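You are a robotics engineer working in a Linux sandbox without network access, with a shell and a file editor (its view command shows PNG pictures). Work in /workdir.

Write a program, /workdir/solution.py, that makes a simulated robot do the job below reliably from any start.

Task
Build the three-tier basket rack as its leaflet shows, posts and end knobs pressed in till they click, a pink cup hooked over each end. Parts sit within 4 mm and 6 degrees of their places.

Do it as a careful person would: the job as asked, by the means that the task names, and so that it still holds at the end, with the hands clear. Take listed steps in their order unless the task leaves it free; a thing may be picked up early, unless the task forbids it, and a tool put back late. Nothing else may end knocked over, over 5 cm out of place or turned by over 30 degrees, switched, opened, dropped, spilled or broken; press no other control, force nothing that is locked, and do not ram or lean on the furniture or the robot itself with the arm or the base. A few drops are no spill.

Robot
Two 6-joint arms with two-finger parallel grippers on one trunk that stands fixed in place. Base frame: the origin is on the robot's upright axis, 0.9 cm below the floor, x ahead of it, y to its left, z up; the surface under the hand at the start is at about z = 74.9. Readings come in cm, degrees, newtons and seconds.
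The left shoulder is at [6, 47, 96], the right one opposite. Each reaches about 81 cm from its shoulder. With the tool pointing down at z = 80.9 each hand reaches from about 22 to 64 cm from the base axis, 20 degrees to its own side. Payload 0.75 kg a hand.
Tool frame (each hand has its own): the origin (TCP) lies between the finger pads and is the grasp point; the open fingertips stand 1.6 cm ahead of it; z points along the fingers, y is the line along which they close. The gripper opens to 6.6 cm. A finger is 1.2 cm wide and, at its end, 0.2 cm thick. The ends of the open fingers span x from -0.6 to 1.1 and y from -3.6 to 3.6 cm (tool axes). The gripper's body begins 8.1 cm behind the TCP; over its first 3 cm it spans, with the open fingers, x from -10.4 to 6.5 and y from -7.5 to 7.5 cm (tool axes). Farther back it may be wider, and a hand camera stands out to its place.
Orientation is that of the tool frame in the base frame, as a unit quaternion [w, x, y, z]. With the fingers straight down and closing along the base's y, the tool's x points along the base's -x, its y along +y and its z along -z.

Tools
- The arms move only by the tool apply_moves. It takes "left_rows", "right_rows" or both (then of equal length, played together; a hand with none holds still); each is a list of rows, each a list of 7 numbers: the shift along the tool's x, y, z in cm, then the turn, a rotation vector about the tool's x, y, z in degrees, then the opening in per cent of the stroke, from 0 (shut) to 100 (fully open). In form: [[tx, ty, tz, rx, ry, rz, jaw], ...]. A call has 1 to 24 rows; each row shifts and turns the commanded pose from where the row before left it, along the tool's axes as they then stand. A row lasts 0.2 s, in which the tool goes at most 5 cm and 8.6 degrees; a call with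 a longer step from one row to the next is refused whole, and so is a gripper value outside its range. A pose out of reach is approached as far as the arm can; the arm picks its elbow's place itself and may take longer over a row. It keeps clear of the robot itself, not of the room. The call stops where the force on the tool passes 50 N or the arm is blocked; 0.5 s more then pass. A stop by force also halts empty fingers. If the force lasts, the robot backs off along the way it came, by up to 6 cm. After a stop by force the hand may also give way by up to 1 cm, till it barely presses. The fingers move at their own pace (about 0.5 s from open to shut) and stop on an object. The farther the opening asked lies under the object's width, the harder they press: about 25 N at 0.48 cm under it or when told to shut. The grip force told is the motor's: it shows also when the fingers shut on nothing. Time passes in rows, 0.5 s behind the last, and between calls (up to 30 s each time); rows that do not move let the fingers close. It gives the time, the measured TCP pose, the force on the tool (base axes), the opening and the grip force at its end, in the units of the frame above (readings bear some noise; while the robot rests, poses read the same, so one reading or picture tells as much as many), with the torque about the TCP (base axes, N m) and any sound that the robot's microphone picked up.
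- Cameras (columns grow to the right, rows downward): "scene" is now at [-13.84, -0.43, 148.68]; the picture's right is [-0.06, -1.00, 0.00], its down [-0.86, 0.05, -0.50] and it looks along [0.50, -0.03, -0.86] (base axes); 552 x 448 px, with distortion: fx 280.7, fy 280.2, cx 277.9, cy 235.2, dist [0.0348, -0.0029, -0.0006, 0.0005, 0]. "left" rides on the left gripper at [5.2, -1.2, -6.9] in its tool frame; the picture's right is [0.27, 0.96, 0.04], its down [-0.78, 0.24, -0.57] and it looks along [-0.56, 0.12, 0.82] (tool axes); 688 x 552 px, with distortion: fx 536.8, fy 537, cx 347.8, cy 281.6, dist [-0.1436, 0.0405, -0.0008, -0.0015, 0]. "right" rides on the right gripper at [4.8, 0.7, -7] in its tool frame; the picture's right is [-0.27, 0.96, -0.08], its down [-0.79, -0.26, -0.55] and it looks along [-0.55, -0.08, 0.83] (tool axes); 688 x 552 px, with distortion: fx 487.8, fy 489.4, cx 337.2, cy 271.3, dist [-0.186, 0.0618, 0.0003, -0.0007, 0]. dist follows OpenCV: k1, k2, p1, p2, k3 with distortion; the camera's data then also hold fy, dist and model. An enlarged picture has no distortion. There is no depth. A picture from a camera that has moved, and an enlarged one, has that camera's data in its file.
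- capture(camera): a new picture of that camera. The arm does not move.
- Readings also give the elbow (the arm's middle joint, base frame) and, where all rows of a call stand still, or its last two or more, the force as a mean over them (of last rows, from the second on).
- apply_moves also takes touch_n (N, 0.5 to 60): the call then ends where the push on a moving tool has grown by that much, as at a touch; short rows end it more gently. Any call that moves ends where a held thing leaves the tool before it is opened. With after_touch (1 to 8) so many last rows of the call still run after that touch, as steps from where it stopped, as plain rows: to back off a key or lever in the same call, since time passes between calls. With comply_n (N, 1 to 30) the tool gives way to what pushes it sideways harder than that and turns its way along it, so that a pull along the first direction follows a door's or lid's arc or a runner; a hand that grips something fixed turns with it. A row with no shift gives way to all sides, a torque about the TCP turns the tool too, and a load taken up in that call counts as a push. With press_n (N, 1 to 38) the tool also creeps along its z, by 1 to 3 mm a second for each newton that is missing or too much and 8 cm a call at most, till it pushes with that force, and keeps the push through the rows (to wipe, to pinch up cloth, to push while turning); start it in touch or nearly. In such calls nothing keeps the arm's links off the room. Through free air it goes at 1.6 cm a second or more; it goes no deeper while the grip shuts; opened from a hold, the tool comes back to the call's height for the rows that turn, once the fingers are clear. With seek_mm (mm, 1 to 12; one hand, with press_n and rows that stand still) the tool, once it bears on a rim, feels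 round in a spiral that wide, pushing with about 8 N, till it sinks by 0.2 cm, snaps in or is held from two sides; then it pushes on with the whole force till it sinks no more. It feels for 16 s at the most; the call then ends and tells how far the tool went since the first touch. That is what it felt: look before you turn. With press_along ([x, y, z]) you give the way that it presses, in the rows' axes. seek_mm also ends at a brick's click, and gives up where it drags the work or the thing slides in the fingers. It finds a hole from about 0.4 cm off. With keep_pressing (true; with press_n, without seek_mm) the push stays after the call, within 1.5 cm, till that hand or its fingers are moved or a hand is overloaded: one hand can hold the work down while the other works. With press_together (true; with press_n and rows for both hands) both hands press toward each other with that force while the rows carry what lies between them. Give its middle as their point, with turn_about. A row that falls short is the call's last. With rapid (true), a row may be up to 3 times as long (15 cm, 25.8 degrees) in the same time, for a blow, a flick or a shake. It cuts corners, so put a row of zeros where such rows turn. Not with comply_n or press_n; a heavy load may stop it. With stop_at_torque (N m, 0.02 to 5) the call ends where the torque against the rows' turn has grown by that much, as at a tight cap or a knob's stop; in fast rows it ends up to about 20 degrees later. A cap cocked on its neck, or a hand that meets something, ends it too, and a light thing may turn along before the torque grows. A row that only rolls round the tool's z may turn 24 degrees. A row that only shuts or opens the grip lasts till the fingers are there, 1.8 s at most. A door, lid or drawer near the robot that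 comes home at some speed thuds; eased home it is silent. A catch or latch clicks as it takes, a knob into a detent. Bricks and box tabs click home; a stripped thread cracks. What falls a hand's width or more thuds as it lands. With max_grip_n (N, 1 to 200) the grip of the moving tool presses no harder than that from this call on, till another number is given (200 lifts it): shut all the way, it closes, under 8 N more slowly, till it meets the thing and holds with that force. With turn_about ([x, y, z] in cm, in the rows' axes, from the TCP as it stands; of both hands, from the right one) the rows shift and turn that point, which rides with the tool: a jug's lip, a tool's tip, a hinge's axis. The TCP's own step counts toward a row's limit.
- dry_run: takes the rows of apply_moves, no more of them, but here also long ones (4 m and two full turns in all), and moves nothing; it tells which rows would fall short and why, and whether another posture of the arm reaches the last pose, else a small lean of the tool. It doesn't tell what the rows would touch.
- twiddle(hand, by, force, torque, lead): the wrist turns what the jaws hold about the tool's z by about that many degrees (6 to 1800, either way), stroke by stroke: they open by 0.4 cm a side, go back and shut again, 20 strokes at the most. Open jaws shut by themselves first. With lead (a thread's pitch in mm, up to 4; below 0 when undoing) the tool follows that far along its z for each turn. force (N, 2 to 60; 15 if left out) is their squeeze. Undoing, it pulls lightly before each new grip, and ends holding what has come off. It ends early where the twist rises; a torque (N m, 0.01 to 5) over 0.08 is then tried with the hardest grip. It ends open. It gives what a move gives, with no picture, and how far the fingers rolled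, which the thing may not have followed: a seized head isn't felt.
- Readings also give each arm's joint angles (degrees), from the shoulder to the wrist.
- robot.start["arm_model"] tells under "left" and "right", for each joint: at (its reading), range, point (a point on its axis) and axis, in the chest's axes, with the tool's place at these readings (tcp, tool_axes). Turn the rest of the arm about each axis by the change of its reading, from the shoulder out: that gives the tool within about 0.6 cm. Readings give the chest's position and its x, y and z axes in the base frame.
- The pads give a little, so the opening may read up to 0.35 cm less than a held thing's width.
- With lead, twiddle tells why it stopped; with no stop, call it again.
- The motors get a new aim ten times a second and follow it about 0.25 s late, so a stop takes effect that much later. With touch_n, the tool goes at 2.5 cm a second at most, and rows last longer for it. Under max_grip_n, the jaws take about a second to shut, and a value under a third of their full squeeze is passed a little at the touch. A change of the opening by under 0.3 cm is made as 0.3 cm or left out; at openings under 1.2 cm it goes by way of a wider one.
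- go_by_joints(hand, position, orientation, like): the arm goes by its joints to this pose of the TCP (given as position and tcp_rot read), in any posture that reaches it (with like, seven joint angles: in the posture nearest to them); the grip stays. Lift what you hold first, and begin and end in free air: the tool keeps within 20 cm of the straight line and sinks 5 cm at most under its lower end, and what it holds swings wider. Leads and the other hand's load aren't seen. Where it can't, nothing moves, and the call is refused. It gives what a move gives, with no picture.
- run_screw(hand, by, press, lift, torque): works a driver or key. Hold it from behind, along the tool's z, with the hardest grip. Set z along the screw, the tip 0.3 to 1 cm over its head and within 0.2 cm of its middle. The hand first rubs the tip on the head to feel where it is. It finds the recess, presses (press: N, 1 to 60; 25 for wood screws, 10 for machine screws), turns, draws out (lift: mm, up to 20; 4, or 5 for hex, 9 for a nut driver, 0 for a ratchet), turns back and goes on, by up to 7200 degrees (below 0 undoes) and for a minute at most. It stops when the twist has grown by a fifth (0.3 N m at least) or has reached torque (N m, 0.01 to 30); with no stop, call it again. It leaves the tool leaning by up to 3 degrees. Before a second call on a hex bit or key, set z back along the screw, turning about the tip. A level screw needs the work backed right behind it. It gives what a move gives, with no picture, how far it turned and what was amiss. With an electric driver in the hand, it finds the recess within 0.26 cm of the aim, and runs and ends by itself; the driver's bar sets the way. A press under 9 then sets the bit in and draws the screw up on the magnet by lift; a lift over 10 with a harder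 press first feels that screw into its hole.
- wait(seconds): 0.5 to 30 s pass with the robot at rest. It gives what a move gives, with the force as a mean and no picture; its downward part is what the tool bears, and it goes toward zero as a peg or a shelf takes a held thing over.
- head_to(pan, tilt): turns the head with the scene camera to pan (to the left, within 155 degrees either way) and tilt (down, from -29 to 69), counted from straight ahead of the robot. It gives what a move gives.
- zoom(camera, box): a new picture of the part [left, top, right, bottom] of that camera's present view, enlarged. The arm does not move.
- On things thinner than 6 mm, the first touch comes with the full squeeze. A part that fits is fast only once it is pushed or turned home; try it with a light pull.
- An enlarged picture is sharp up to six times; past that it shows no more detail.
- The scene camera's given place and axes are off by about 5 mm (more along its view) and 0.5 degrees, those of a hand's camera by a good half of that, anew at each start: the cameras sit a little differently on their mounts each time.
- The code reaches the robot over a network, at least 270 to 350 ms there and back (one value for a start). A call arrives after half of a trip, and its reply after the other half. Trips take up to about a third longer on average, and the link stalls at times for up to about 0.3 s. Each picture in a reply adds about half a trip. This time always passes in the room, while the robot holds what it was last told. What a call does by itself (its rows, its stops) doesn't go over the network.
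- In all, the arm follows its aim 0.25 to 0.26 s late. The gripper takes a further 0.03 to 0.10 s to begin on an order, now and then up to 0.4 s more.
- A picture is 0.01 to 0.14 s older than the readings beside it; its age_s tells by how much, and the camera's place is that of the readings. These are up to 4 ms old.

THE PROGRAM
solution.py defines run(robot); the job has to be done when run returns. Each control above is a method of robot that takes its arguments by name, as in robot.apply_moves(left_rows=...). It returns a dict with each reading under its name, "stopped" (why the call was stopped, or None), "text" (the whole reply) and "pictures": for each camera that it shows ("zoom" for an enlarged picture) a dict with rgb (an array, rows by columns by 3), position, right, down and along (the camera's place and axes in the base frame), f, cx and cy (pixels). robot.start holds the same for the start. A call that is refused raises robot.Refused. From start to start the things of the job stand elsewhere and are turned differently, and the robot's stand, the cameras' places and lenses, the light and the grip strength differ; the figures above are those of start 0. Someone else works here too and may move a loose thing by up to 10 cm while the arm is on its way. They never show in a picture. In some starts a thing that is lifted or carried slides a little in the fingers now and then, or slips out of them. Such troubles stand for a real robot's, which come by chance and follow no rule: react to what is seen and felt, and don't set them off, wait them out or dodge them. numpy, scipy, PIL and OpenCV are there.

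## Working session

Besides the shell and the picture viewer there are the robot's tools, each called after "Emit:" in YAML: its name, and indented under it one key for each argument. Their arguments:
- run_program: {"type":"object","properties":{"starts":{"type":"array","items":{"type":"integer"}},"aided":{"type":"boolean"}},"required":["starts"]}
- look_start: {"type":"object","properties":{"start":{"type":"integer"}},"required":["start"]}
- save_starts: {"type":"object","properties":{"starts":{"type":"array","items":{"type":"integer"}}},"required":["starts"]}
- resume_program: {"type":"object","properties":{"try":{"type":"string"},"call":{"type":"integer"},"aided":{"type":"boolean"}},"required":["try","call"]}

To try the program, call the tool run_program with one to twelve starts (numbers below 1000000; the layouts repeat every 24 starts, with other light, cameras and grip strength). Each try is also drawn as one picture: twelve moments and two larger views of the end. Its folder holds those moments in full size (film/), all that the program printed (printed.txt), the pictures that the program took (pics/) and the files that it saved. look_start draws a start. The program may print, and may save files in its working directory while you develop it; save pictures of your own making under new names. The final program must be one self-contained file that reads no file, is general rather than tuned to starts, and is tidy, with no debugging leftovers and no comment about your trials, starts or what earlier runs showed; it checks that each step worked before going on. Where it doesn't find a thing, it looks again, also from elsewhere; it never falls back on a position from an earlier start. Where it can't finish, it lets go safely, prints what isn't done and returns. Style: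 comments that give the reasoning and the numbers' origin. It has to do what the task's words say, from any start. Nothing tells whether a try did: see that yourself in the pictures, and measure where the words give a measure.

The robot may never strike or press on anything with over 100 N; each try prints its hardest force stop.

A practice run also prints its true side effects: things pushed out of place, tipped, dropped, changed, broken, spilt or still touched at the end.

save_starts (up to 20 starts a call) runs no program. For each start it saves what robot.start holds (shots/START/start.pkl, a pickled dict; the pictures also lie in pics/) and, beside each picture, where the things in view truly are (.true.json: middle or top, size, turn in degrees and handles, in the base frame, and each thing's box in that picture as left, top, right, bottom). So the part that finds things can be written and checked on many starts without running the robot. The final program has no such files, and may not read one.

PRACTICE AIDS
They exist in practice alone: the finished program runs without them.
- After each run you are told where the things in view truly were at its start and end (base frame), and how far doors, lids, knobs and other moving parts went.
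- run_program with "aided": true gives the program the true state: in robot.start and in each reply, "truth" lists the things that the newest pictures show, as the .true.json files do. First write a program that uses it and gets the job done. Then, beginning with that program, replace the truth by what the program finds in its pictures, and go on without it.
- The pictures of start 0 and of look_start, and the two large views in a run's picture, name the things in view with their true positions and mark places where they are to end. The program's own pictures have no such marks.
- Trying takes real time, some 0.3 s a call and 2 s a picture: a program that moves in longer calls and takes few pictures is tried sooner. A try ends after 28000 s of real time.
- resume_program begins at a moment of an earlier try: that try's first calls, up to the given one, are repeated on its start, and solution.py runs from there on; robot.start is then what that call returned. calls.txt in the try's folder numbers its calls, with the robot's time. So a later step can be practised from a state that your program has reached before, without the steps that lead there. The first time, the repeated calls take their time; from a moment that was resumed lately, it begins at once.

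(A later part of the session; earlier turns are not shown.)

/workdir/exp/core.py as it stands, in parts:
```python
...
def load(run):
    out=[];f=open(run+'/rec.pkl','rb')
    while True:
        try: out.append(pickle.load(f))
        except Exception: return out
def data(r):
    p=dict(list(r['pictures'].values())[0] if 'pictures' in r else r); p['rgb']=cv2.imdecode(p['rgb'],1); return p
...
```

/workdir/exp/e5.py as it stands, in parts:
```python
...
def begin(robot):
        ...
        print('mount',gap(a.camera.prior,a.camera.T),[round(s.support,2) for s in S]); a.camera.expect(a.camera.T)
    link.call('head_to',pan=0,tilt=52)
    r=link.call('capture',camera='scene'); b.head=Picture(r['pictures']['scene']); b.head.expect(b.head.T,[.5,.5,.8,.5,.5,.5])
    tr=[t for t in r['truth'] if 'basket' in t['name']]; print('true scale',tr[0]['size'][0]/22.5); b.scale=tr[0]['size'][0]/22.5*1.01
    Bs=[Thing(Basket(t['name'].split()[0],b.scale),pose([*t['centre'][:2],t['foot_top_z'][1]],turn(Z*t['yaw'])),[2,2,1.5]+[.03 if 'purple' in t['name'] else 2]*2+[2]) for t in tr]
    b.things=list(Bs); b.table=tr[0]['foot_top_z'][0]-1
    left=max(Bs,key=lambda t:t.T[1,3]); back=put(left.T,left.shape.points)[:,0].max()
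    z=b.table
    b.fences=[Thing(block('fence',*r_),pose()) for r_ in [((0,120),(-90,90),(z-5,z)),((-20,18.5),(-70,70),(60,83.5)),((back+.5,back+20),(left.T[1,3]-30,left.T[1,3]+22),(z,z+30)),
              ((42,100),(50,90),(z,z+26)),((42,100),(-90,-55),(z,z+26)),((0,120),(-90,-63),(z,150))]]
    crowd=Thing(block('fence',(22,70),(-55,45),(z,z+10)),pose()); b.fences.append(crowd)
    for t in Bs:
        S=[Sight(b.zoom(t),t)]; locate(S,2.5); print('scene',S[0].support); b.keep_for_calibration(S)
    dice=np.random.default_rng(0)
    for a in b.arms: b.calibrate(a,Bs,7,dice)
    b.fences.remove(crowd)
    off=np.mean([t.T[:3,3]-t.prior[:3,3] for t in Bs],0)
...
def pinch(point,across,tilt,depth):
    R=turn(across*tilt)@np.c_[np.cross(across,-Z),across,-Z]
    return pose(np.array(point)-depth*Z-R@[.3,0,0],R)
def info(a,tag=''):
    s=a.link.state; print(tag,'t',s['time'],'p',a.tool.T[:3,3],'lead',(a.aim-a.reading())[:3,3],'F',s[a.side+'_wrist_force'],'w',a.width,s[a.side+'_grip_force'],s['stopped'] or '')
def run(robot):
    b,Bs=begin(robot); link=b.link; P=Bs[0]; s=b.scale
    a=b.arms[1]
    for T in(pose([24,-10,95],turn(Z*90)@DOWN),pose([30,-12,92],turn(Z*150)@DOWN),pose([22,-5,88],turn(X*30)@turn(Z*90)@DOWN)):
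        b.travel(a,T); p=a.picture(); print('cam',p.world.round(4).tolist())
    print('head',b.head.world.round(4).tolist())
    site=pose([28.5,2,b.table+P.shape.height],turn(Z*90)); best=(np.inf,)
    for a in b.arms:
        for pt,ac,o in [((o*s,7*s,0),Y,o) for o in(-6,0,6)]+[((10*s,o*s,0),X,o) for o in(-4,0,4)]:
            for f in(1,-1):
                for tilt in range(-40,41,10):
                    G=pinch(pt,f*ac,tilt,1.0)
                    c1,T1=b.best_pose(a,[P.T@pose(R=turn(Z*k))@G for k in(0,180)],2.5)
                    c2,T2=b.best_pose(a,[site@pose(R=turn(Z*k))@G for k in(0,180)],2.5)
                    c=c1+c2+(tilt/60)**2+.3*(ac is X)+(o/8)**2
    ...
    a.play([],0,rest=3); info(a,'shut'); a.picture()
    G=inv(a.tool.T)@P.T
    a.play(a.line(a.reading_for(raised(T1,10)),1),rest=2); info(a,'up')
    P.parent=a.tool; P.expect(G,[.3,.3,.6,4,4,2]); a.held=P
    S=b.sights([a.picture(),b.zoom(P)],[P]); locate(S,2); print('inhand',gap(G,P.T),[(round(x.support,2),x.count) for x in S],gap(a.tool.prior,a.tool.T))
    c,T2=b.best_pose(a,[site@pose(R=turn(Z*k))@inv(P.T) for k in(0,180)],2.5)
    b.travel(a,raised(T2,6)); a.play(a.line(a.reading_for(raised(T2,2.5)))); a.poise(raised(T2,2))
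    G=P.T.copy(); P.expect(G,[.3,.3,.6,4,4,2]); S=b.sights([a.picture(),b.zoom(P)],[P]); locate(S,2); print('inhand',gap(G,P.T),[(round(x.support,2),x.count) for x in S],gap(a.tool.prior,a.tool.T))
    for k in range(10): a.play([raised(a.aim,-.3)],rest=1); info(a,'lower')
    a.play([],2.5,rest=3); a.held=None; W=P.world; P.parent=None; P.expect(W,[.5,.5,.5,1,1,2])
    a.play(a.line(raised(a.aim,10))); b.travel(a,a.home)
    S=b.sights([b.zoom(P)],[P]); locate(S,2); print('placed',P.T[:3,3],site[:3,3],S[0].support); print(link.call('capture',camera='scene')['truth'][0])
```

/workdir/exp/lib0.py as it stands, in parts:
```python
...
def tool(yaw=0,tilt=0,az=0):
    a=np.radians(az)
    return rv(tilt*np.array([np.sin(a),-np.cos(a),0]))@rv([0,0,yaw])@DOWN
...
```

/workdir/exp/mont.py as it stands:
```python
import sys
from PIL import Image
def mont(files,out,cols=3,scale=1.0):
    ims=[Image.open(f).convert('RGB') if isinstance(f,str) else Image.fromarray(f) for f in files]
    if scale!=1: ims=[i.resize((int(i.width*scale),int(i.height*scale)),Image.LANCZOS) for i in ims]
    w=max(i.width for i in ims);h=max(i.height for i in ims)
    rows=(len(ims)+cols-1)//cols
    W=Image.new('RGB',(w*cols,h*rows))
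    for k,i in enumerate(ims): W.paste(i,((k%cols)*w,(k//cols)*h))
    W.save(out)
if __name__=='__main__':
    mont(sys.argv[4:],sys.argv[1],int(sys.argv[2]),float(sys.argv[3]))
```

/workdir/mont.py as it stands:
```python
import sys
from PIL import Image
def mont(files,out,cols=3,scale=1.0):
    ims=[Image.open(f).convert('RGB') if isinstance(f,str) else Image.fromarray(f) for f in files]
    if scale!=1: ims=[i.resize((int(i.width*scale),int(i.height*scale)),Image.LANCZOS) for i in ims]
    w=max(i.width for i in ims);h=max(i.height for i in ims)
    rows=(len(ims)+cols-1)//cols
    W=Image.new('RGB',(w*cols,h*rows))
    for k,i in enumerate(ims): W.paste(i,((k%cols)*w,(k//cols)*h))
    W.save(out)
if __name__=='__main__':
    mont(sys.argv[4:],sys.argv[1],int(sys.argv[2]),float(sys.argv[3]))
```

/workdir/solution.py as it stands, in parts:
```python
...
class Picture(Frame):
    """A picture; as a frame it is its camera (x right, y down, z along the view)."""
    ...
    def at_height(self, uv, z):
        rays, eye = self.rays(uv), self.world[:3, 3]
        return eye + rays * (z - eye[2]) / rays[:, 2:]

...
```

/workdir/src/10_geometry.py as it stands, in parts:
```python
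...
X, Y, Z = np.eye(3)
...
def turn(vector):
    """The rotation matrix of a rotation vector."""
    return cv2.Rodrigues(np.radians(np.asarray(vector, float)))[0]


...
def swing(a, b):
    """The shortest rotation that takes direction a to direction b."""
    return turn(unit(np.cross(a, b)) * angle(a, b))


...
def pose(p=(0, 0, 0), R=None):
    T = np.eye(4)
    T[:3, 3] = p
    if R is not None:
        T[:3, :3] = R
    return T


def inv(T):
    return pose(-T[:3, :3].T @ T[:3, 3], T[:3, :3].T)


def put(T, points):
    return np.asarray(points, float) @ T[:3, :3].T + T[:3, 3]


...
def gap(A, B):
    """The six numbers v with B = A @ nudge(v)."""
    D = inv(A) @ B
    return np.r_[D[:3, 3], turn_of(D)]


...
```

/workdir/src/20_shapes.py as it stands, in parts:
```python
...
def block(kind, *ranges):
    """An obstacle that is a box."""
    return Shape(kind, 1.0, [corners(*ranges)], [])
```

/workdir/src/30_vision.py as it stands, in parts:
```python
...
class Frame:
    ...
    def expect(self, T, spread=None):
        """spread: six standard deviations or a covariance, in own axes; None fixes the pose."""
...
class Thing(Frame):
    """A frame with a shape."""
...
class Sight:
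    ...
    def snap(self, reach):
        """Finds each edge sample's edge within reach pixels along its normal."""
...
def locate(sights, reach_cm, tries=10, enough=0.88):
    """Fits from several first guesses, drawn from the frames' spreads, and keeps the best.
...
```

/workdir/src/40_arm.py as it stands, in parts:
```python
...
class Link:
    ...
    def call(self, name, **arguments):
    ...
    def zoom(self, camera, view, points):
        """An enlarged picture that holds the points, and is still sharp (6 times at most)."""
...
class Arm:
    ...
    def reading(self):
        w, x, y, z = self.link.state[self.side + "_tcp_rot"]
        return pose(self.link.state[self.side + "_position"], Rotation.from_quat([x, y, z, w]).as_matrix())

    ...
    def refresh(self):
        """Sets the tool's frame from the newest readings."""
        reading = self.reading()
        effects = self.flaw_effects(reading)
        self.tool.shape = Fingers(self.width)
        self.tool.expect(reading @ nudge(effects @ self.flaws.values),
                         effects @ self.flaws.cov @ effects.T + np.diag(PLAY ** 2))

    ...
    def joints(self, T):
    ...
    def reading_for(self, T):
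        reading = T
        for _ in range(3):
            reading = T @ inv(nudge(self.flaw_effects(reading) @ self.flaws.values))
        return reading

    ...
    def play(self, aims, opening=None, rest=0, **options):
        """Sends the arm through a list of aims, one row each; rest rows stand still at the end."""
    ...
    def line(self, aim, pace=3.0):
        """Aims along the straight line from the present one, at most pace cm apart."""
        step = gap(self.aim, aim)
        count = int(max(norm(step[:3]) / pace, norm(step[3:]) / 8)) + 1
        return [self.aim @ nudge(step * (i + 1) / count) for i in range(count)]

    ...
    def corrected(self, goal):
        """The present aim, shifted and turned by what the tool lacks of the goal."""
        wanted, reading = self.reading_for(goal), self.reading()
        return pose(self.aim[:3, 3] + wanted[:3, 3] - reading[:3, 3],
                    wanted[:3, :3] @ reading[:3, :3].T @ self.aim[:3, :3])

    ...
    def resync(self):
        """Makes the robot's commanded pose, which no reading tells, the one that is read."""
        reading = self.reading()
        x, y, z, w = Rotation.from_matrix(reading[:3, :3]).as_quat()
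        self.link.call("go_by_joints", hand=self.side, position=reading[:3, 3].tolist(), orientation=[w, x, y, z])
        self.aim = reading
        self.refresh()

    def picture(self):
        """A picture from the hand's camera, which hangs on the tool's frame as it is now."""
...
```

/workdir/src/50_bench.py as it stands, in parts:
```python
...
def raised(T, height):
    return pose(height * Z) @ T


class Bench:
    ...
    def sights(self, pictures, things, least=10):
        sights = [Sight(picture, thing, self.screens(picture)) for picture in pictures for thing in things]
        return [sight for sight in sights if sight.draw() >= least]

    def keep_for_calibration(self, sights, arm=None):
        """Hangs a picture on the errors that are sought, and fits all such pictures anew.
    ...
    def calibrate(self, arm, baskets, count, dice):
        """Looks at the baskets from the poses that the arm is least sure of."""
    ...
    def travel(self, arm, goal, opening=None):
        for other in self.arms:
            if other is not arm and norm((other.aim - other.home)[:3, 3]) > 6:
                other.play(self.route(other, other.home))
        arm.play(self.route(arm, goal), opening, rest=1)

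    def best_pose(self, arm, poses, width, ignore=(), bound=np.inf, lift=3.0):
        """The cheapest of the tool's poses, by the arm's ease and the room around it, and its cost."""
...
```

```bash
cd /workdir && tail -n +25 runs/011_start2/log.txt; ls runs/011_start2/pics | grep png | tail -14; cd runs/011_start2/pics; python3 /workdir/mont.py /workdir/pics/m.png 4 0.65 $(ls *.png | tail -12)
```

```text
cam [[-0.9694, 0.1805, 0.1664, 23.3508], [0.2446, 0.7688, 0.5909, -15.1455], [-0.0212, 0.6135, -0.7894, 100.634], [0.0, 0.0, 0.0, 1.0]]
cam [[-0.7018, -0.5555, -0.446, 34.0569], [-0.7121, 0.5277, 0.4631, -15.4578], [-0.0219, 0.6426, -0.7659, 98.8527], [0.0, 0.0, 0.0, 1.0]]
cam [[-0.9675, 0.1872, 0.1697, 20.9965], [0.2283, 0.3592, 0.9049, -13.1519], [0.1084, 0.9143, -0.3903, 90.1673], [0.0, 0.0, 0.0, 1.0]]
head [[0.0121, -0.7898, 0.6133, -13.105], [-0.9999, -0.0077, 0.0098, 0.0817], [-0.0031, -0.6134, -0.7898, 149.5425], [0.0, 0.0, 0.0, 1.0]]
2.0106881646952113 right 10 (np.float64(10.590685877204196), np.float64(-4.236274350881678), 0)
   poise [-0.06 -0.22 -0.22] [ 0.06 -0.11  0.13]
   poise [0.17 0.07 0.2 ] [ 0.2   0.   -0.02]
   poise [-0.08 -0.02 -0.16] [-0.05 -0.    0.11]
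   poise [-0.07 -0.06 -0.06] [-0.38 -0.11 -0.06]
down t 125.3 p [ 55.88 -14.62  78.15] lead [0.18 0.06 0.47] F [6.4, 5.4, 4.5] w 2.52 0.1 
[-0.03  0.07  0.05]
shut t 127.5 p [ 55.89 -14.63  78.14] lead [0.17 0.06 0.48] F [6.2, 4.1, 3.3] w 0.24 33.0 
up t 131.3 p [ 55.3  -15.    84.69] lead [0.61 0.31 3.38] F [28.7, 21.0, -1.6] w 0.24 32.7 
inhand [-0.18  0.07 -0.23  2.18 -0.03 -0.06] [(0.76, 21), (0.88, 288)] [ 0.06 -0.03 -0.08 -0.    0.01 -0.03]
   poise [ 0.03 -0.04 -0.01] [-0.22 -0.15  0.06]
   poise [0.06 0.08 0.03] [ 0.25 -0.02 -0.02]
   poise [-0.1  -0.02  0.06] [-0.21  0.07 -0.18]
   poise [ 0.02  0.   -0.12] [0.1  0.08 0.32]
inhand [-0.04 -0.03 -0.34  0.33 -0.92  0.04] [(0.9, 20), (0.97, 312)] [-0.02 -0.05 -0.08  0.01  0.01 -0.06]
lower t 147.9 p [23.87 -8.72 79.13] lead [ 0.09 -0.05  0.1 ] F [1.8, 4.0, 5.4] w 0.24 32.9 
lower t 149.1 p [23.86 -8.72 78.81] lead [ 0.11 -0.05  0.13] F [1.7, 3.0, 3.3] w 0.24 33.1 
lower t 150.4 p [23.88 -8.74 78.51] lead [ 0.09 -0.03  0.13] F [1.5, 4.3, 4.8] w 0.24 33.5 
lower t 151.7 p [23.88 -8.74 78.22] lead [ 0.09 -0.04  0.12] F [1.0, 3.0, 3.4] w 0.24 33.7 
lower t 152.9 p [23.84 -8.8  77.89] lead [0.14 0.02 0.15] F [1.3, 2.2, 4.4] w 0.24 32.3 
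lower t 154.2 p [23.87 -8.77 77.57] lead [ 0.11 -0.01  0.17] F [0.2, 2.6, 4.8] w 0.24 33.5 
lower t 155.4 p [23.88 -8.79 77.3 ] lead [0.1  0.   0.14] F [-2.4, -6.2, 4.2] w 0.24 32.9 
lower t 156.7 p [23.89 -8.82 77.25] lead [ 0.09  0.03 -0.11] F [-2.0, -3.3, 9.0] w 0.24 33.0 
lower t 158.0 p [23.93 -8.74 77.25] lead [ 0.05 -0.05 -0.41] F [-2.8, -5.1, 14.8] w 0.24 33.5 
lower t 159.2 p [23.98 -8.63 77.25] lead [-0.   -0.16 -0.7 ] F [-3.3, -6.2, 19.1] w 0.24 32.7 
placed [28.2   2.02 78.26] [28.5   2.   78.16] 0.9676724137931034
{'name': 'purple rack basket', 'centre': [28.5, 2.0, 75.9], 'size': [23.8, 17.4, 5.1], 'yaw': -90.0, 'tilt': 0, 'foot_top_z': [73.3, 78.4]}
064_right.png
067_right.png
069_right.png
072_right.png
075_right.png
084_right.png
086_right.png
088_right.png
091_right.png
092_zoom.png
100_right.png
101_zoom.png
119_zoom.png
120_scene.png
```

View /workdir/pics/m.png

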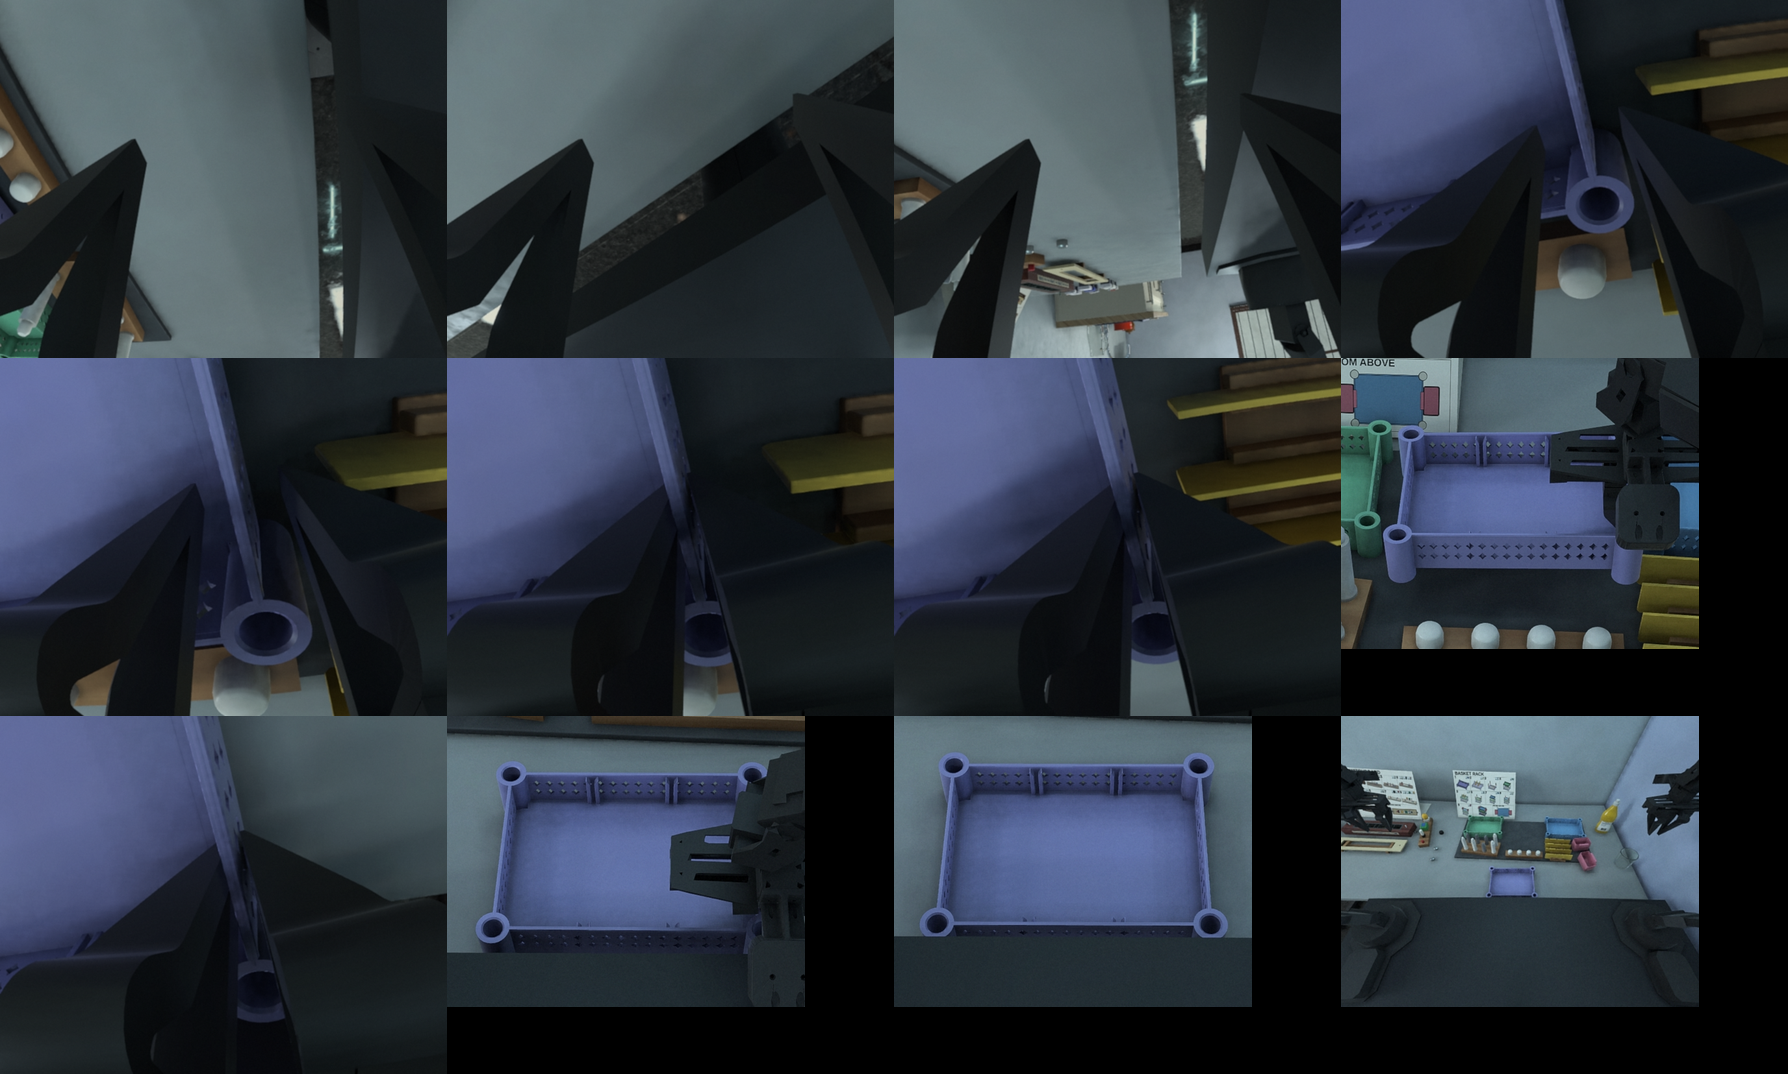

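```bash
cd /workdir
cat > exp/t11.py <<'EOF'
from core import *
L=load('runs/011_start2'); lines=open('runs/011_start2/log.txt').read().split('\n')
cams=[np.array(eval(l[4:])) for l in lines if l.startswith('cam')]; head=[np.array(eval(l[5:])) for l in lines if l.startswith('head [[')][0]
caps=[r for n,kw,r in L if n in('capture','zoom')][-12:]
P=[Picture(data(r)) for r in caps]
for p,T in zip(P,cams): p.T=T
P[-2].T=head; k=1/.65
print('table edge',P[0].at_height(np.array([[305,30],[319,330]])*k,73.1),P[1].at_height(np.array([[880-447,48],[600-447,237]])*k,73.1),P[2].at_height(np.array([[1170-894,10],[1181-894,270]])*k,73.1))
for z in(78,80,82,83,84):
    print(z,'scene',P[-2].at_height(np.array([[100,(937-716)*k]]),z)[0,0],'top edge',P[1].at_height(np.array([[800-447,207],[560-447,343]])*k,z)[:,0],'low',P[1].at_height(np.array([[790-447,150],[590-447,267]])*k,z)[:,0],P[2].at_height(np.array([[1208-894,30],[1202-894,255]])*k,z)[:,0])
EOF
python3 exp/t11.py
```

```text
table edge [[18.74 -8.68 73.1 ]
 [20.51 39.35 73.1 ]] [[ 17.87 -22.65  73.1 ]
 [ 19.4   11.65  73.1 ]] [[ 18.96   0.75  73.1 ]
 [ 23.85 120.06  73.1 ]]
78 scene 19.72813865523396 top edge [12.28 11.25] low [18.25 19.93] [17.84 17.34]
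80 scene 18.81027476579107 top edge [14.37 13.44] low [19.76 21.28] [18.36 17.94]
82 scene 17.892410876348183 top edge [16.45 15.63] low [21.28 22.64] [18.88 18.55]
83 scene 17.433478931626738 top edge [17.5  16.72] low [22.04 23.32] [19.14 18.85]
84 scene 16.974546986905292 top edge [18.54 17.81] low [22.8  23.99] [19.4  19.15]
```

```bash
cd /workdir
python3 - <<'EOF'
s=open('/workdir/exp/e5.py').read()
a=s.index("    a=b.arms[1]\n"); b=s.index("    site=pose(")
s=s[:a]+s[b:]
s=s.replace("(-20,18.5)","(-20,17.5)")
s=s.replace("for k in range(10): a.play([raised(a.aim,-.3)],rest=1); info(a,'lower')","a.play(a.line(raised(a.aim,-2.5),.5),rest=1)")
s+='''
    P.expect(P.T,[.5,.5,.5,.1,.1,1]); 
    b.calibration=[x for x in b.calibration if x.thing is not P]
    S=b.sights([b.zoom(P)],[P]); b.head.info=np.linalg.inv(np.diag(np.array([.5,.5,.8,.5,.5,.5])**2)); b.head.cov=np.linalg.inv(b.head.info)
    for t in Bs[1:]: t.expect(t.T,[1,1,1,2,2,2])
    S[0].snap(2.5); b.keep_for_calibration(S)
    posts=[t for t in b.things if t.shape.kind=='long post']; c=np.mean([t.T[:3,3] for t in b.things if 'post' in t.shape.kind],0)
    crowd=Thing(block('fence',(-8,8),(-14,14),(-3,8)),pose(c)); b.fences.append(crowd)
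    a=b.arms[0]; b.calibrate(a,[P],5,np.random.default_rng(3)); b.head.expect(b.head.T); b.fences.remove(crowd); print(P.T[:3,3])
    socks=sorted(P.shape.sockets,key=lambda p:-put(P.T,p)@[.3,-1,0])[1:]
    def steer(goal,n=3):
        for i in range(n):
            a.play(a.line(a.corrected(goal),1),rest=1); print('   steer',a.tool.T[:3,3]-goal[:3,3],gap(goal,a.tool.T)[3:])
    for k,(t,sock) in enumerate(zip(posts,socks)):
        seat=P.T@pose(sock); best=(np.inf,); SY=[pose(R=turn(Z*y)) for y in range(0,360,15)]
        for tilt in(0,10,20,30):
            G=pinch([0,0,t.shape.length],Y,tilt,.8)
            c1,T1=b.best_pose(a,[t.T@y@G for y in SY],3.6); c2,T2=b.best_pose(a,[seat@y@G for y in SY],3.6)
            if c1+c2+(tilt/60)**2<best[0]: best=(c1+c2+(tilt/60)**2,T1,T2,tilt)
        c,T1,T2,tilt=best; print('POST',k,c,tilt,a.joints(T1),a.joints(T2))
        b.travel(a,raised(T1,9),3.6); a.play(a.line(a.reading_for(raised(T1,4.8))),rest=1); steer(raised(T1,4.5),1)
        t.expect(t.T,[.4,.4,.2,1,1,1]); S=b.sights([a.picture(),b.zoom(t)],[t]); locate(S,1); print('seen',gap(t.prior,t.T),[(round(x.support,2),x.count) for x in S],gap(a.tool.prior,a.tool.T))
        T1=pose((t.T-t.prior)[:3]@[0,0,t.shape.length-1,1])@T1
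        steer(raised(T1,3),1); steer(T1,2); a.picture(); a.play([],0,rest=3); info(a,'shut'); G=inv(a.tool.T)@t.T
        a.play(a.line(a.reading_for(raised(T1,13)),1.5),rest=1); info(a,'up'); t.parent=a.tool; t.expect(G); a.held=t
        b.travel(a,raised(T2,12)); a.play(a.line(a.reading_for(raised(T2,3))),rest=1); steer(raised(T2,2.6),1)
        t.expect(G,[.2,.2,.3,2,2,1]); P.expect(P.T,[.1,.1,.02,.02,.02,.3])
        S=b.sights([a.picture(),b.zoom(t,3)],[t,P]); locate(S,1); print('inhand',gap(G,t.T),[(round(x.support,2),x.count) for x in S],gap(a.tool.prior,a.tool.T),gap(P.prior,P.T))
        seat=P.T@pose(sock); W=T2@t.T; T2=pose(seat[:3,3],swing(W[:3,2],Z)@W[:3,:3])@inv(t.T)
        for h in(2.3,2,1.8,1.6): steer(raised(T2,h),1)
        a.picture(); b.zoom(t,3); print('seat tool z',T2[:3,3])
        for i in range(20 if k==0 else 6):
            a.play([raised(a.aim,-.3)],rest=1); info(a,'lower %d %s'%(link.clicks,gap(T2,a.tool.T)[3:]))
            if k==0 and (link.clicks and (a.aim-a.reading())[2,3]<-1.5 or link.state['left_wrist_force'][2]>36): break
        if k:
            kw=dict(press_n=30,press_along=(-Z@a.aim[:3,:3]).tolist())
            if k==2: kw['seek_mm']=3
            r=link.call('apply_moves',left_rows=[[0,0,0,0,0,0,0]]*10,**kw); print([l for l in r['text'].split('\\n') if not l.startswith(('right','chest','head'))]); a.refresh(); info(a,'pressed %s'%gap(T2,a.tool.T)[3:])
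        a.picture(); b.zoom(t,3)
        a.play([raised(a.aim,max(0,-(a.aim-a.reading())[2,3]))],rest=1); info(a,'relaxed')
        a.play([],3.6,rest=3); a.held=None; t.parent=P; t.expect(pose(sock),[.1,.1,.5,1,1,1]); a.play(a.line(raised(a.aim,8)),rest=1); info(a,'away')
        P.expect(P.T,[.3,.3,.02,.02,.02,1]); S=b.sights([a.picture(),b.zoom(t,3)],[t,P]); locate(S,1); print('seated',gap(t.prior,t.T),[(round(x.support,2),x.count) for x in S],gap(P.prior,P.T)); t.expect(t.T)
        a.resync()
    b.travel(a,a.home); print([x for x in link.call('capture',camera='scene')['truth'] if 'long' in x['name'] or 'purple' in x['name']])
'''
open('/workdir/exp/e6.py','w').write(s)
EOF
./mk exp/e6.py
```

```text
(no output)
```

Emit:
run_program:
  starts: [2]
  aided: true

```text
start 2: the program ran to its end; ended at 379 s after 224 calls; force stops 0; side effects: none; picture: runs/012_start2/film.png
truly, at the start (base frame, cm): purple rack basket middle [60.9, -4.5, 76.8], turned -93.0 degrees; green rack basket middle [69.9, 20.3, 76.4], turned 88.0 degrees; blue rack basket middle [67.9, -30.6, 76.4], turned 85.0 degrees; yellow divider middle [56.2, -24.6, 76.9], turned -95.0 degrees; yellow divider middle [52.4, -24.2, 76.9], turned -95.0 degrees; yellow divider middle [48.6, -23.9, 76.9], turned -95.0 degrees; yellow divider middle [44.8, -23.5, 76.9], turned -95.0 degrees; pink hanging cup middle [41.9, -38.4, 77.1], turned -75.0 degrees; pink hanging cup middle [53.5, -37.8, 77.2], turned -174.0 degrees; long white post middle [49.0, 12.8, 79.7], turned 14.0 degrees; short grey post middle [49.9, 18.2, 78.5], turned 64.0 degrees; white end knob middle [47.4, -12.5, 76.3], turned -54.0 degrees; long white post middle [54.4, 12.0, 79.7], turned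 48.0 degrees; short grey post middle [55.3, 17.4, 78.5], turned -6.0 degrees; white end knob middle [47.7, -7.2, 76.3], turned 24.0 degrees; long white post middle [50.7, 23.7, 79.7], turned 138.0 degrees
truly, at the end (base frame, cm): purple rack basket middle [31.0, 2.1, 75.9], turned -86.0 degrees; green rack basket middle [69.9, 20.3, 76.4], turned 88.0 degrees; blue rack basket middle [67.9, -30.6, 76.4], turned 85.0 degrees; yellow divider middle [56.2, -24.6, 76.9], turned -95.0 degrees; yellow divider middle [52.4, -24.2, 76.9], turned -95.0 degrees; yellow divider middle [48.6, -23.9, 76.9], turned -95.0 degrees; yellow divider middle [44.8, -23.5, 76.9], turned -95.0 degrees; pink hanging cup middle [41.9, -38.4, 77.1], turned -75.0 degrees; pink hanging cup middle [53.5, -37.8, 77.2], turned -174.0 degrees; long white post middle [24.3, -8.9, 82.1], turned -39.0 degrees; short grey post middle [48.5, 19.7, 78.5], turned 60.0 degrees; white end knob middle [47.4, -12.5, 76.3], turned -54.0 degrees; long white post middle [37.9, 25.2, 74.5], turned -130.0 degrees; short grey post middle [53.6, 18.5, 78.5], turned -10.0 degrees; white end knob middle [47.7, -7.2, 76.3], turned 24.0 degrees; long white post middle [23.0, 12.2, 82.2], turned 103.0 degrees
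op_z': [72.8, 76.2]}, {'name': 'long white post', 'centre': [23.0, 12.2, 82.2], 'size': [2.5, 2.5, 10.4], 'yaw': 103.0, 'tilt': 0, 'foot_top_z': [77.1, 87.4]}]
```

```bash
cd /workdir && sed -n '/^placed/,$p' runs/012_start2/log.txt | cut -c1-900; cd runs/012_start2/pics; python3 /workdir/mont.py /workdir/pics/m.png 6 0.45 $(ls *.png | tail -34 | head -24)
```

```text
placed [28.57  1.95 78.34] [28.5   2.   78.24] 0.9827586206896551
{'name': 'purple rack basket', 'centre': [28.9, 1.8, 75.9], 'size': [23.8, 17.4, 5.1], 'yaw': -90.0, 'tilt': 0, 'foot_top_z': [73.3, 78.4]}
left cal [-0.03 -0.04  0.   -0.05 -0.01  0.05] [0.98] 1.0579
left cal [ 0.01  0.03 -0.    0.12  0.06  0.03] [0.99] 1.0557
left cal [-0.01  0.01 -0.01 -0.07 -0.03  0.04] [0.92] 1.0554
left cal [ 0.04 -0.02  0.    0.03 -0.06  0.03] [0.67] 1.0555
left cal [ 0.04  0.02  0.    0.1  -0.1   0.07] [0.97] 1.0555
left cal [-0.01  0.01 -0.01 -0.06 -0.    0.01] [0.98] 1.0549
[28.56  2.01 78.29]
POST 0 0.3021726900723699 20 [-45.51  43.83  70.44  21.95  62.34  94.78] [-80.11  42.63  67.68  18.18  57.99 121.18]
   steer [-0.08  0.12 -0.25] [0.39 0.03 0.3 ]
seen [-0.3   0.    0.   -0.09  0.08 -0.06] [(1.0, 71), (0.95, 107)] [-0.05  0.02  0.08 -0.01  0.02  0.01]
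   steer [0.24 0.09 0.26] [-0.06  0.3  -0.61]
   steer [-0.    0.02 -0.04] [ 0.23  0.03 -0.09]
   steer [-0.02  0.01 -0.14] [0.06 0.11 0.12]
shut t 207.1 p [48.37 13.01 82.23] lead [ 0.05 -0.2   0.58] F [1.4, -0.6, 3.9] w 2.0 33.1 
up t 209.9 p [48.15 13.22 92.32] lead [ 0.22 -0.21  3.09] F [-0.7, -0.3, -7.7] w 2.0 33.3 
   steer [-0.01  0.25 -0.36] [ 0.46 -0.22  0.08]
inhand [ 0.02  0.    0.03 -0.12 -0.1   0.01] [(0.95, 66), (0.92, 36), (0.58, 57)] [-0.07 -0.03  0.02  0.   -0.01  0.02] [ 0.01 -0.    0.   -0.    0.   -0.03]
   steer [ 0.03 -0.02 -0.05] [-0.03 -0.22  0.08]
   steer [ 0.03 -0.1   0.06] [-0.05 -0.23  0.19]
   steer [-0.03 -0.1  -0.08] [-0.09  0.19 -0.09]
   steer [-0.05  0.01 -0.1 ] [-0.11  0.22  0.03]
seat tool z [21.01 -8.46 84.63]
lower 0 [-0.17  0.24 -0.15] t 225.7 p [20.96 -8.41 85.91] lead [ 0.07 -0.39  0.97] F [0.4, -6.7, 3.2] w 2.0 33.1 
lower 0 [-0.28  0.27 -0.17] t 226.9 p [20.98 -8.47 85.9 ] lead [ 0.05 -0.33  0.68] F [-0.3, -5.0, 3.6] w 2.0 33.1 
lower 0 [-0.44  0.48 -0.3 ] t 228.2 p [21.   -8.49 85.74] lead [ 0.04 -0.31  0.54] F [0.3, -3.7, 3.7] w 2.0 32.7 
lower 0 [-0.43  0.49 -0.32] t 229.4 p [21.01 -8.45 85.48] lead [ 0.03 -0.34  0.5 ] F [0.3, -2.6, 5.0] w 2.0 32.6 
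lower 0 [-0.42  0.5  -0.33] t 230.7 p [21.02 -8.49 85.22] lead [ 0.03 -0.3   0.46] F [0.7, -3.6, 4.9] w 2.0 33.3 
lower 0 [-0.4   0.51 -0.34] t 232.0 p [20.99 -8.5  84.92] lead [ 0.06 -0.29  0.46] F [0.7, -3.4, 4.6] w 2.0 33.1 
lower 0 [-0.47  0.66 -0.37] t 233.2 p [21.03 -8.54 84.8 ] lead [ 0.03 -0.25  0.28] F [0.6, -3.5, 5.6] w 2.0 33.0 
lower 0 [-0.64  1.06 -0.16] t 234.5 p [21.1  -8.66 84.79] lead [-0.03 -0.13 -0.01] F [0.7, 1.4, 9.3] w 2.0 33.4 
lower 0 [-0.55  1.02 -0.02] t 235.7 p [21.1  -8.66 84.8 ] lead [-0.03 -0.13 -0.32] F [-1.5, 0.2, 10.4] w 2.0 32.2 
lower 0 [-0.73  1.32  0.08] t 236.9 p [21.16 -8.73 84.79] lead [-0.09 -0.05 -0.62] F [-0.6, -1.3, 11.7] w 2.0 33.4 
lower 0 [-0.89  1.63  0.07] t 238.2 p [21.26 -8.82 84.8 ] lead [-0.18  0.04 -0.93] F [-0.2, -2.9, 13.8] w 2.0 33.2 
lower 0 [-1.    2.04  0.06] t 239.5 p [21.28 -8.93 84.76] lead [-0.19  0.15 -1.2 ] F [0.4, -5.1, 15.5] w 2.0 32.4 
lower 0 [-1.06  2.56 -0.2 ] t 240.7 p [21.73 -8.96 84.75] lead [-0.63  0.19 -1.49] F [1.5, -2.8, 17.0] w 2.0 33.1 
lower 0 [-1.16  2.98 -0.32] t 242.0 p [22.   -9.01 84.72] lead [-0.89  0.24 -1.77] F [2.8, -6.5, 18.7] w 2.0 33.0 
lower 0 [-1.27  2.89 -0.49] t 243.2 p [21.98 -9.05 84.64] lead [-0.87  0.28 -1.99] F [2.2, 0.6, 18.5] w 2.0 32.5 
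lower 0 [-1.35  3.03 -0.51] t 244.5 p [21.98 -9.09 84.63] lead [-0.87  0.32 -2.28] F [3.8, -8.7, 20.9] w 2.0 33.1 
lower 0 [-1.35  3.03 -0.51] t 245.5 p [21.99 -9.1  84.63] lead [-0.88  0.33 -2.58] F [2.8, -9.1, 20.6] w 2.0 32.7 
lower 0 [-1.35  3.03 -0.51] t 246.6 p [21.99 -9.1  84.63] lead [-0.88  0.33 -2.88] F [3.6, -8.5, 21.0] w 2.0 32.5 
lower 0 [-1.31  3.17 -0.48] t 247.7 p [21.97 -9.08 84.63] lead [-0.85  0.32 -3.18] F [2.5, -7.6, 20.0] w 2.0 32.8 
lower 0 [-1.31  3.17 -0.48] t 248.7 p [21.97 -9.08 84.63] lead [-0.85  0.32 -3.48] F [4.1, -8.4, 20.3] w 2.0 32.7 
relaxed t 251.0 p [21.26 -8.34 84.65] lead [-0.22 -0.45  0.02] F [1.1, 5.8, 0.4] w 2.0 33.0 
away t 254.8 p [20.92 -8.34 90.96] lead [-0.02 -0.52  1.7 ] F [1.0, 1.2, -7.4] w 3.6 0.2 
seated [-0.03 -0.03 -0.03 -0.02  0.07 -0.01] [(1.0, 65), (0.82, 45), (0.79, 29), (0.31, 39)] [-0.03  0.54  0.   -0.    0.   -1.69]
POST 1 0.25804778260236505 20 [-40.07  46.71  64.9   15.81  53.88 132.2 ] [-48.08  43.6   65.87  -0.69  90.47  -1.82]
   steer [-0.05 -0.   -0.29] [ 0.06 -0.04  0.28]
seen [-0.83  0.31  0.02  0.04  0.12 -0.05] [(1.0, 85), (0.88, 73)] [ 0.14 -0.    0.14  0.    0.01  0.03]
   steer [-0.06  0.24 -1.02] [ 0.77 -1.05  0.03]
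   steer [ 0.13 -0.07  1.07] [-0.67  0.68 -0.37]
   steer [-0.07  0.01  0.08] [-0.26  0.22  0.02]
shut t 272.7 p [53.16 12.65 82.46] lead [ 0.21 -0.24  0.64] F [-6.0, 5.3, 3.1] w 2.0 33.4 
up t 275.6 p [52.95 12.83 92.08] lead [ 0.25 -0.19  3.36] F [0.5, 0.3, -6.9] w 2.0 32.6 
   steer [ 0.02  0.05 -0.18] [-0.04  0.22  0.04]
inhand [-0.18 -0.03  0.02 -0.18 -0.03  0.01] [(0.97, 60), (0.71, 38), (1.0, 99), (0.94, 126)] [-0.06  0.    0.08  0.03 -0.04 -0.07] [ 0.08  0.04  0.    0.   -0.   -0.16]
   steer [-0.02  0.    0.05] [ 0.14 -0.28  0.09]
   steer [-0.1   0.11 -0.26] [-0.    0.54  0.09]
   steer [-0.12  0.06 -0.09] [-0.05  0.44  0.08]
   steer [ 0.13 -0.22  0.03] [-0.02 -0.59  0.13]
seat tool z [36.86 12.2  84.85]
lower 0 [ 0.04 -0.74  0.13] t 292.6 p [37.01 11.95 86.35] lead [ 0.06 -0.14  0.51] F [5.2, -5.4, 5.7] w 2.0 33.0 
lower 0 [-0.01 -0.85  0.12] t 293.8 p [37.01 11.95 86.34] lead [ 0.06 -0.14  0.22] F [4.4, -5.4, 10.5] w 2.0 33.4 
lower 0 [-0.07 -0.96  0.2 ] t 295.1 p [37.01 11.96 86.34] lead [ 0.06 -0.15 -0.08] F [7.9, -9.4, 14.8] w 2.0 33.4 
lower 0 [-0.12 -1.06  0.19] t 296.4 p [37.03 11.94 86.32] lead [ 0.04 -0.13 -0.37] F [3.5, -3.6, 17.5] w 2.0 32.6 
lower 0 [ 0.02 -1.63  0.15] t 297.6 p [37.09 11.9  86.33] lead [-0.02 -0.08 -0.68] F [6.9, -7.7, 19.7] w 2.0 32.9 
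lower 0 [ 0.03 -1.88  0.16] t 298.9 p [37.18 11.79 86.34] lead [-0.11  0.03 -0.99] F [4.5, -5.7, 22.0] w 2.0 33.0 
['time: 301.7', 'left_position: [37.73, 10.59, 86.01]', 'left_tcp_rot: [-0.105, 0.395, 0.91, 0.072]', 'left_wrist_force: [7.8, -9.4, 33.7]', 'left_mean force: [7.31, -8.35, 31.11]', 'left_torque: [0.44, 0.63, 0.08]', 'left_width: 2.0', 'left_grip_force: 32.9', 'left_joint angles: [49.8, 42.4, 0.0, 64.6, -2.1, 87.6, 3.2]', 'left_elbow: [21.9, 28.19, 114.1]', "left joints allow a turn about the tool's z of: [170.0, -170.0]"]
pressed [ 0.09 -3.8  -0.02] t 301.7 p [37.51 11.45 86.31] lead [-0.44  0.38 -0.98] F [7.8, -9.4, 33.7] w 2.0 32.9 
relaxed t 304.1 p [37.5  11.45 86.32] lead [-0.43  0.38 -0.01] F [0.7, -0.9, 21.6] w 2.0 33.4 
away t 307.4 p [36.92 12.12 90.34] lead [ 0.18 -0.32  4.02] F [-1.5, 0.8, -7.0] w 3.6 0.0 
seated [-0.05 -0.12 -0.92  0.27  0.37  0.  ] [(0.62, 53), (0.66, 61), (0.42, 93), (0.95, 118)] [ 0.14  0.1   0.    0.    0.   -0.58]
POST 2 0.023057736960286068 0 [-27.24  38.89  77.04   0.    64.07   2.76] [-64.74  16.73 110.41  -0.02  52.82  -2.84]
   steer [-0.06 -0.01 -0.18] [-0.04  0.14 -0.1 ]
seen [-0.67  1.07  0.04 -0.07 -0.5  -0.04] [(1.0, 92), (0.98, 138)] [-0.   -0.01  0.08 -0.03  0.03 -0.  ]
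   steer [-0.12  0.14 -0.97] [0.02 1.27 0.21]
   steer [ 0.21 -0.11  1.17] [ 0.1  -1.15 -0.03]
   steer [-0.09  0.04 -0.08] [ 0.18 -0.36  0.17]
shut t 324.1 p [50.07 25.01 82.39] lead [ 0.21 -0.1   0.41] F [-7.3, 4.0, 2.8] w 2.0 32.8 
up t 327.0 p [49.84 25.19 92.88] lead [ 0.31 -0.25  2.65] F [-0.5, -0.1, -6.7] w 2.0 33.8 
   steer [ 0.05  0.07 -0.16] [-0.    0.34 -0.1 ]
inhand [-0.01  0.03 -0.03  0.13  0.14  0.05] [(0.99, 86), (0.89, 105), (1.0, 27), (0.98, 99)] [ 0.02 -0.07  0.01 -0.01 -0.04 -0.05] [ 0.01 -0.02  0.    0.    0.    0.02]
   steer [ 0.05 -0.09  0.05] [-0.05 -0.22  0.2 ]
   steer [ 0.03 -0.05  0.02] [-0.07 -0.22  0.18]
   steer [-0.08 -0.   -0.02] [-0.06  0.05 -0.4 ]
   steer [-0.09 -0.03  0.08] [ 0.04 -0.02  0.16]
seat tool z [22.27 12.4  84.81]
lower 0 [-0.08  0.04  0.23] t 342.0 p [22.18 12.46 86.07] lead [ 0.09 -0.18  0.16] F [-1.0, -0.1, 4.4] w 2.0 33.4 
lower 0 [-0.02  0.13  0.22] t 343.2 p [22.21 12.43 85.83] lead [ 0.06 -0.15  0.11] F [-0.8, -0.5, 5.7] w 2.0 33.5 
lower 0 [-0.   -0.03  0.1 ] t 344.5 p [22.24 12.42 85.54] lead [ 0.04 -0.13  0.1 ] F [0.0, -2.8, 4.3] w 2.0 33.5 
lower 0 [-0.01 -0.03  0.18] t 345.8 p [22.24 12.4  85.22] lead [ 0.04 -0.11  0.12] F [1.8, -1.5, 4.7] w 2.0 33.2 
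lower 0 [-0.02 -0.03  0.17] t 347.0 p [22.25 12.41 85.02] lead [ 0.04 -0.12  0.02] F [0.9, -1.7, 5.0] w 2.0 33.2 
lower 0 [ 0.01 -0.19  0.16] t 348.3 p [22.25 12.33 84.95] lead [ 0.04 -0.04 -0.21] F [0.6, -2.3, 11.8] w 2.0 32.8 
['time: 365.3', 'left_position: [22.7, 11.02, 84.8]', 'left_tcp_rot: [0.029, 0.532, 0.847, 0.002]', 'left_wrist_force: [2.0, 5.2, 14.2]', 'left_mean force: [0.78, -1.62, 12.17]', 'left_torque: [0.22, 0.03, 0.15]', 'left_width: 2.0', 'left_grip_force: 32.8', 'left_joint angles: [66.1, 17.7, 0.0, 109.3, -2.6, 50.5, 3.4]', 'left_elbow: [12.01, 33.5, 122.8]', "left joints allow a turn about the tool's z of: [180.0, -170.0]", 'the left tool went since the first touch: [0.38, -0.19, -0.07]']
pressed [-0.29 -0.68  0.41] t 365.3 p [22.65 12.14 84.9 ] lead [-0.35  0.16 -0.17] F [2.0, 5.2, 14.2] w 2.0 32.8 
relaxed t 367.6 p [22.63 12.13 84.9 ] lead [-0.33  0.17  0.  ] F [3.1, 0.4, 11.6] w 2.0 33.2 
away t 370.9 p [21.99 12.43 90.92] lead [ 0.2  -0.19  1.99] F [-0.5, 0.0, -8.0] w 3.6 0.1 
seated [ 0.03 -0.05  0.22  0.12 -0.11  0.01] [(1.0, 104), (0.91, 242), (1.0, 84), (0.87, 104)] [-0.47  1.42  0.01  0.    0.    5.57]
[{'name': 'purple rack basket', 'centre': [31.0, 2.1, 75.9], 'size': [23.8, 17.4, 5.1], 'yaw': -86.0, 'tilt': 0, 'foot_top_z': [73.3, 78.4]}, {'name': 'long white post', 'centre': [24.3, -8.9, 82.1], 'size': [2.5, 2.5, 10.4], 'yaw': -39.0, 'tilt': 0, 'foot_top_z': [76.9, 87.3]}, {'name': 'long white post', 'centre': [37.9, 25.2, 74.5], 'size': [2.5, 2.5, 10.4], 'yaw': -130.0, 'tilt': 91, 'foot_top_z': [72.8, 76.2]}, {'name': 'long white post', 'centre': [23.0, 12.2, 82.2], 'size': [2.5, 2.5, 10.4], 'yaw': 103.0, 'tilt': 0, 'foot_top_z': [77.1, 87.4]}]
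```

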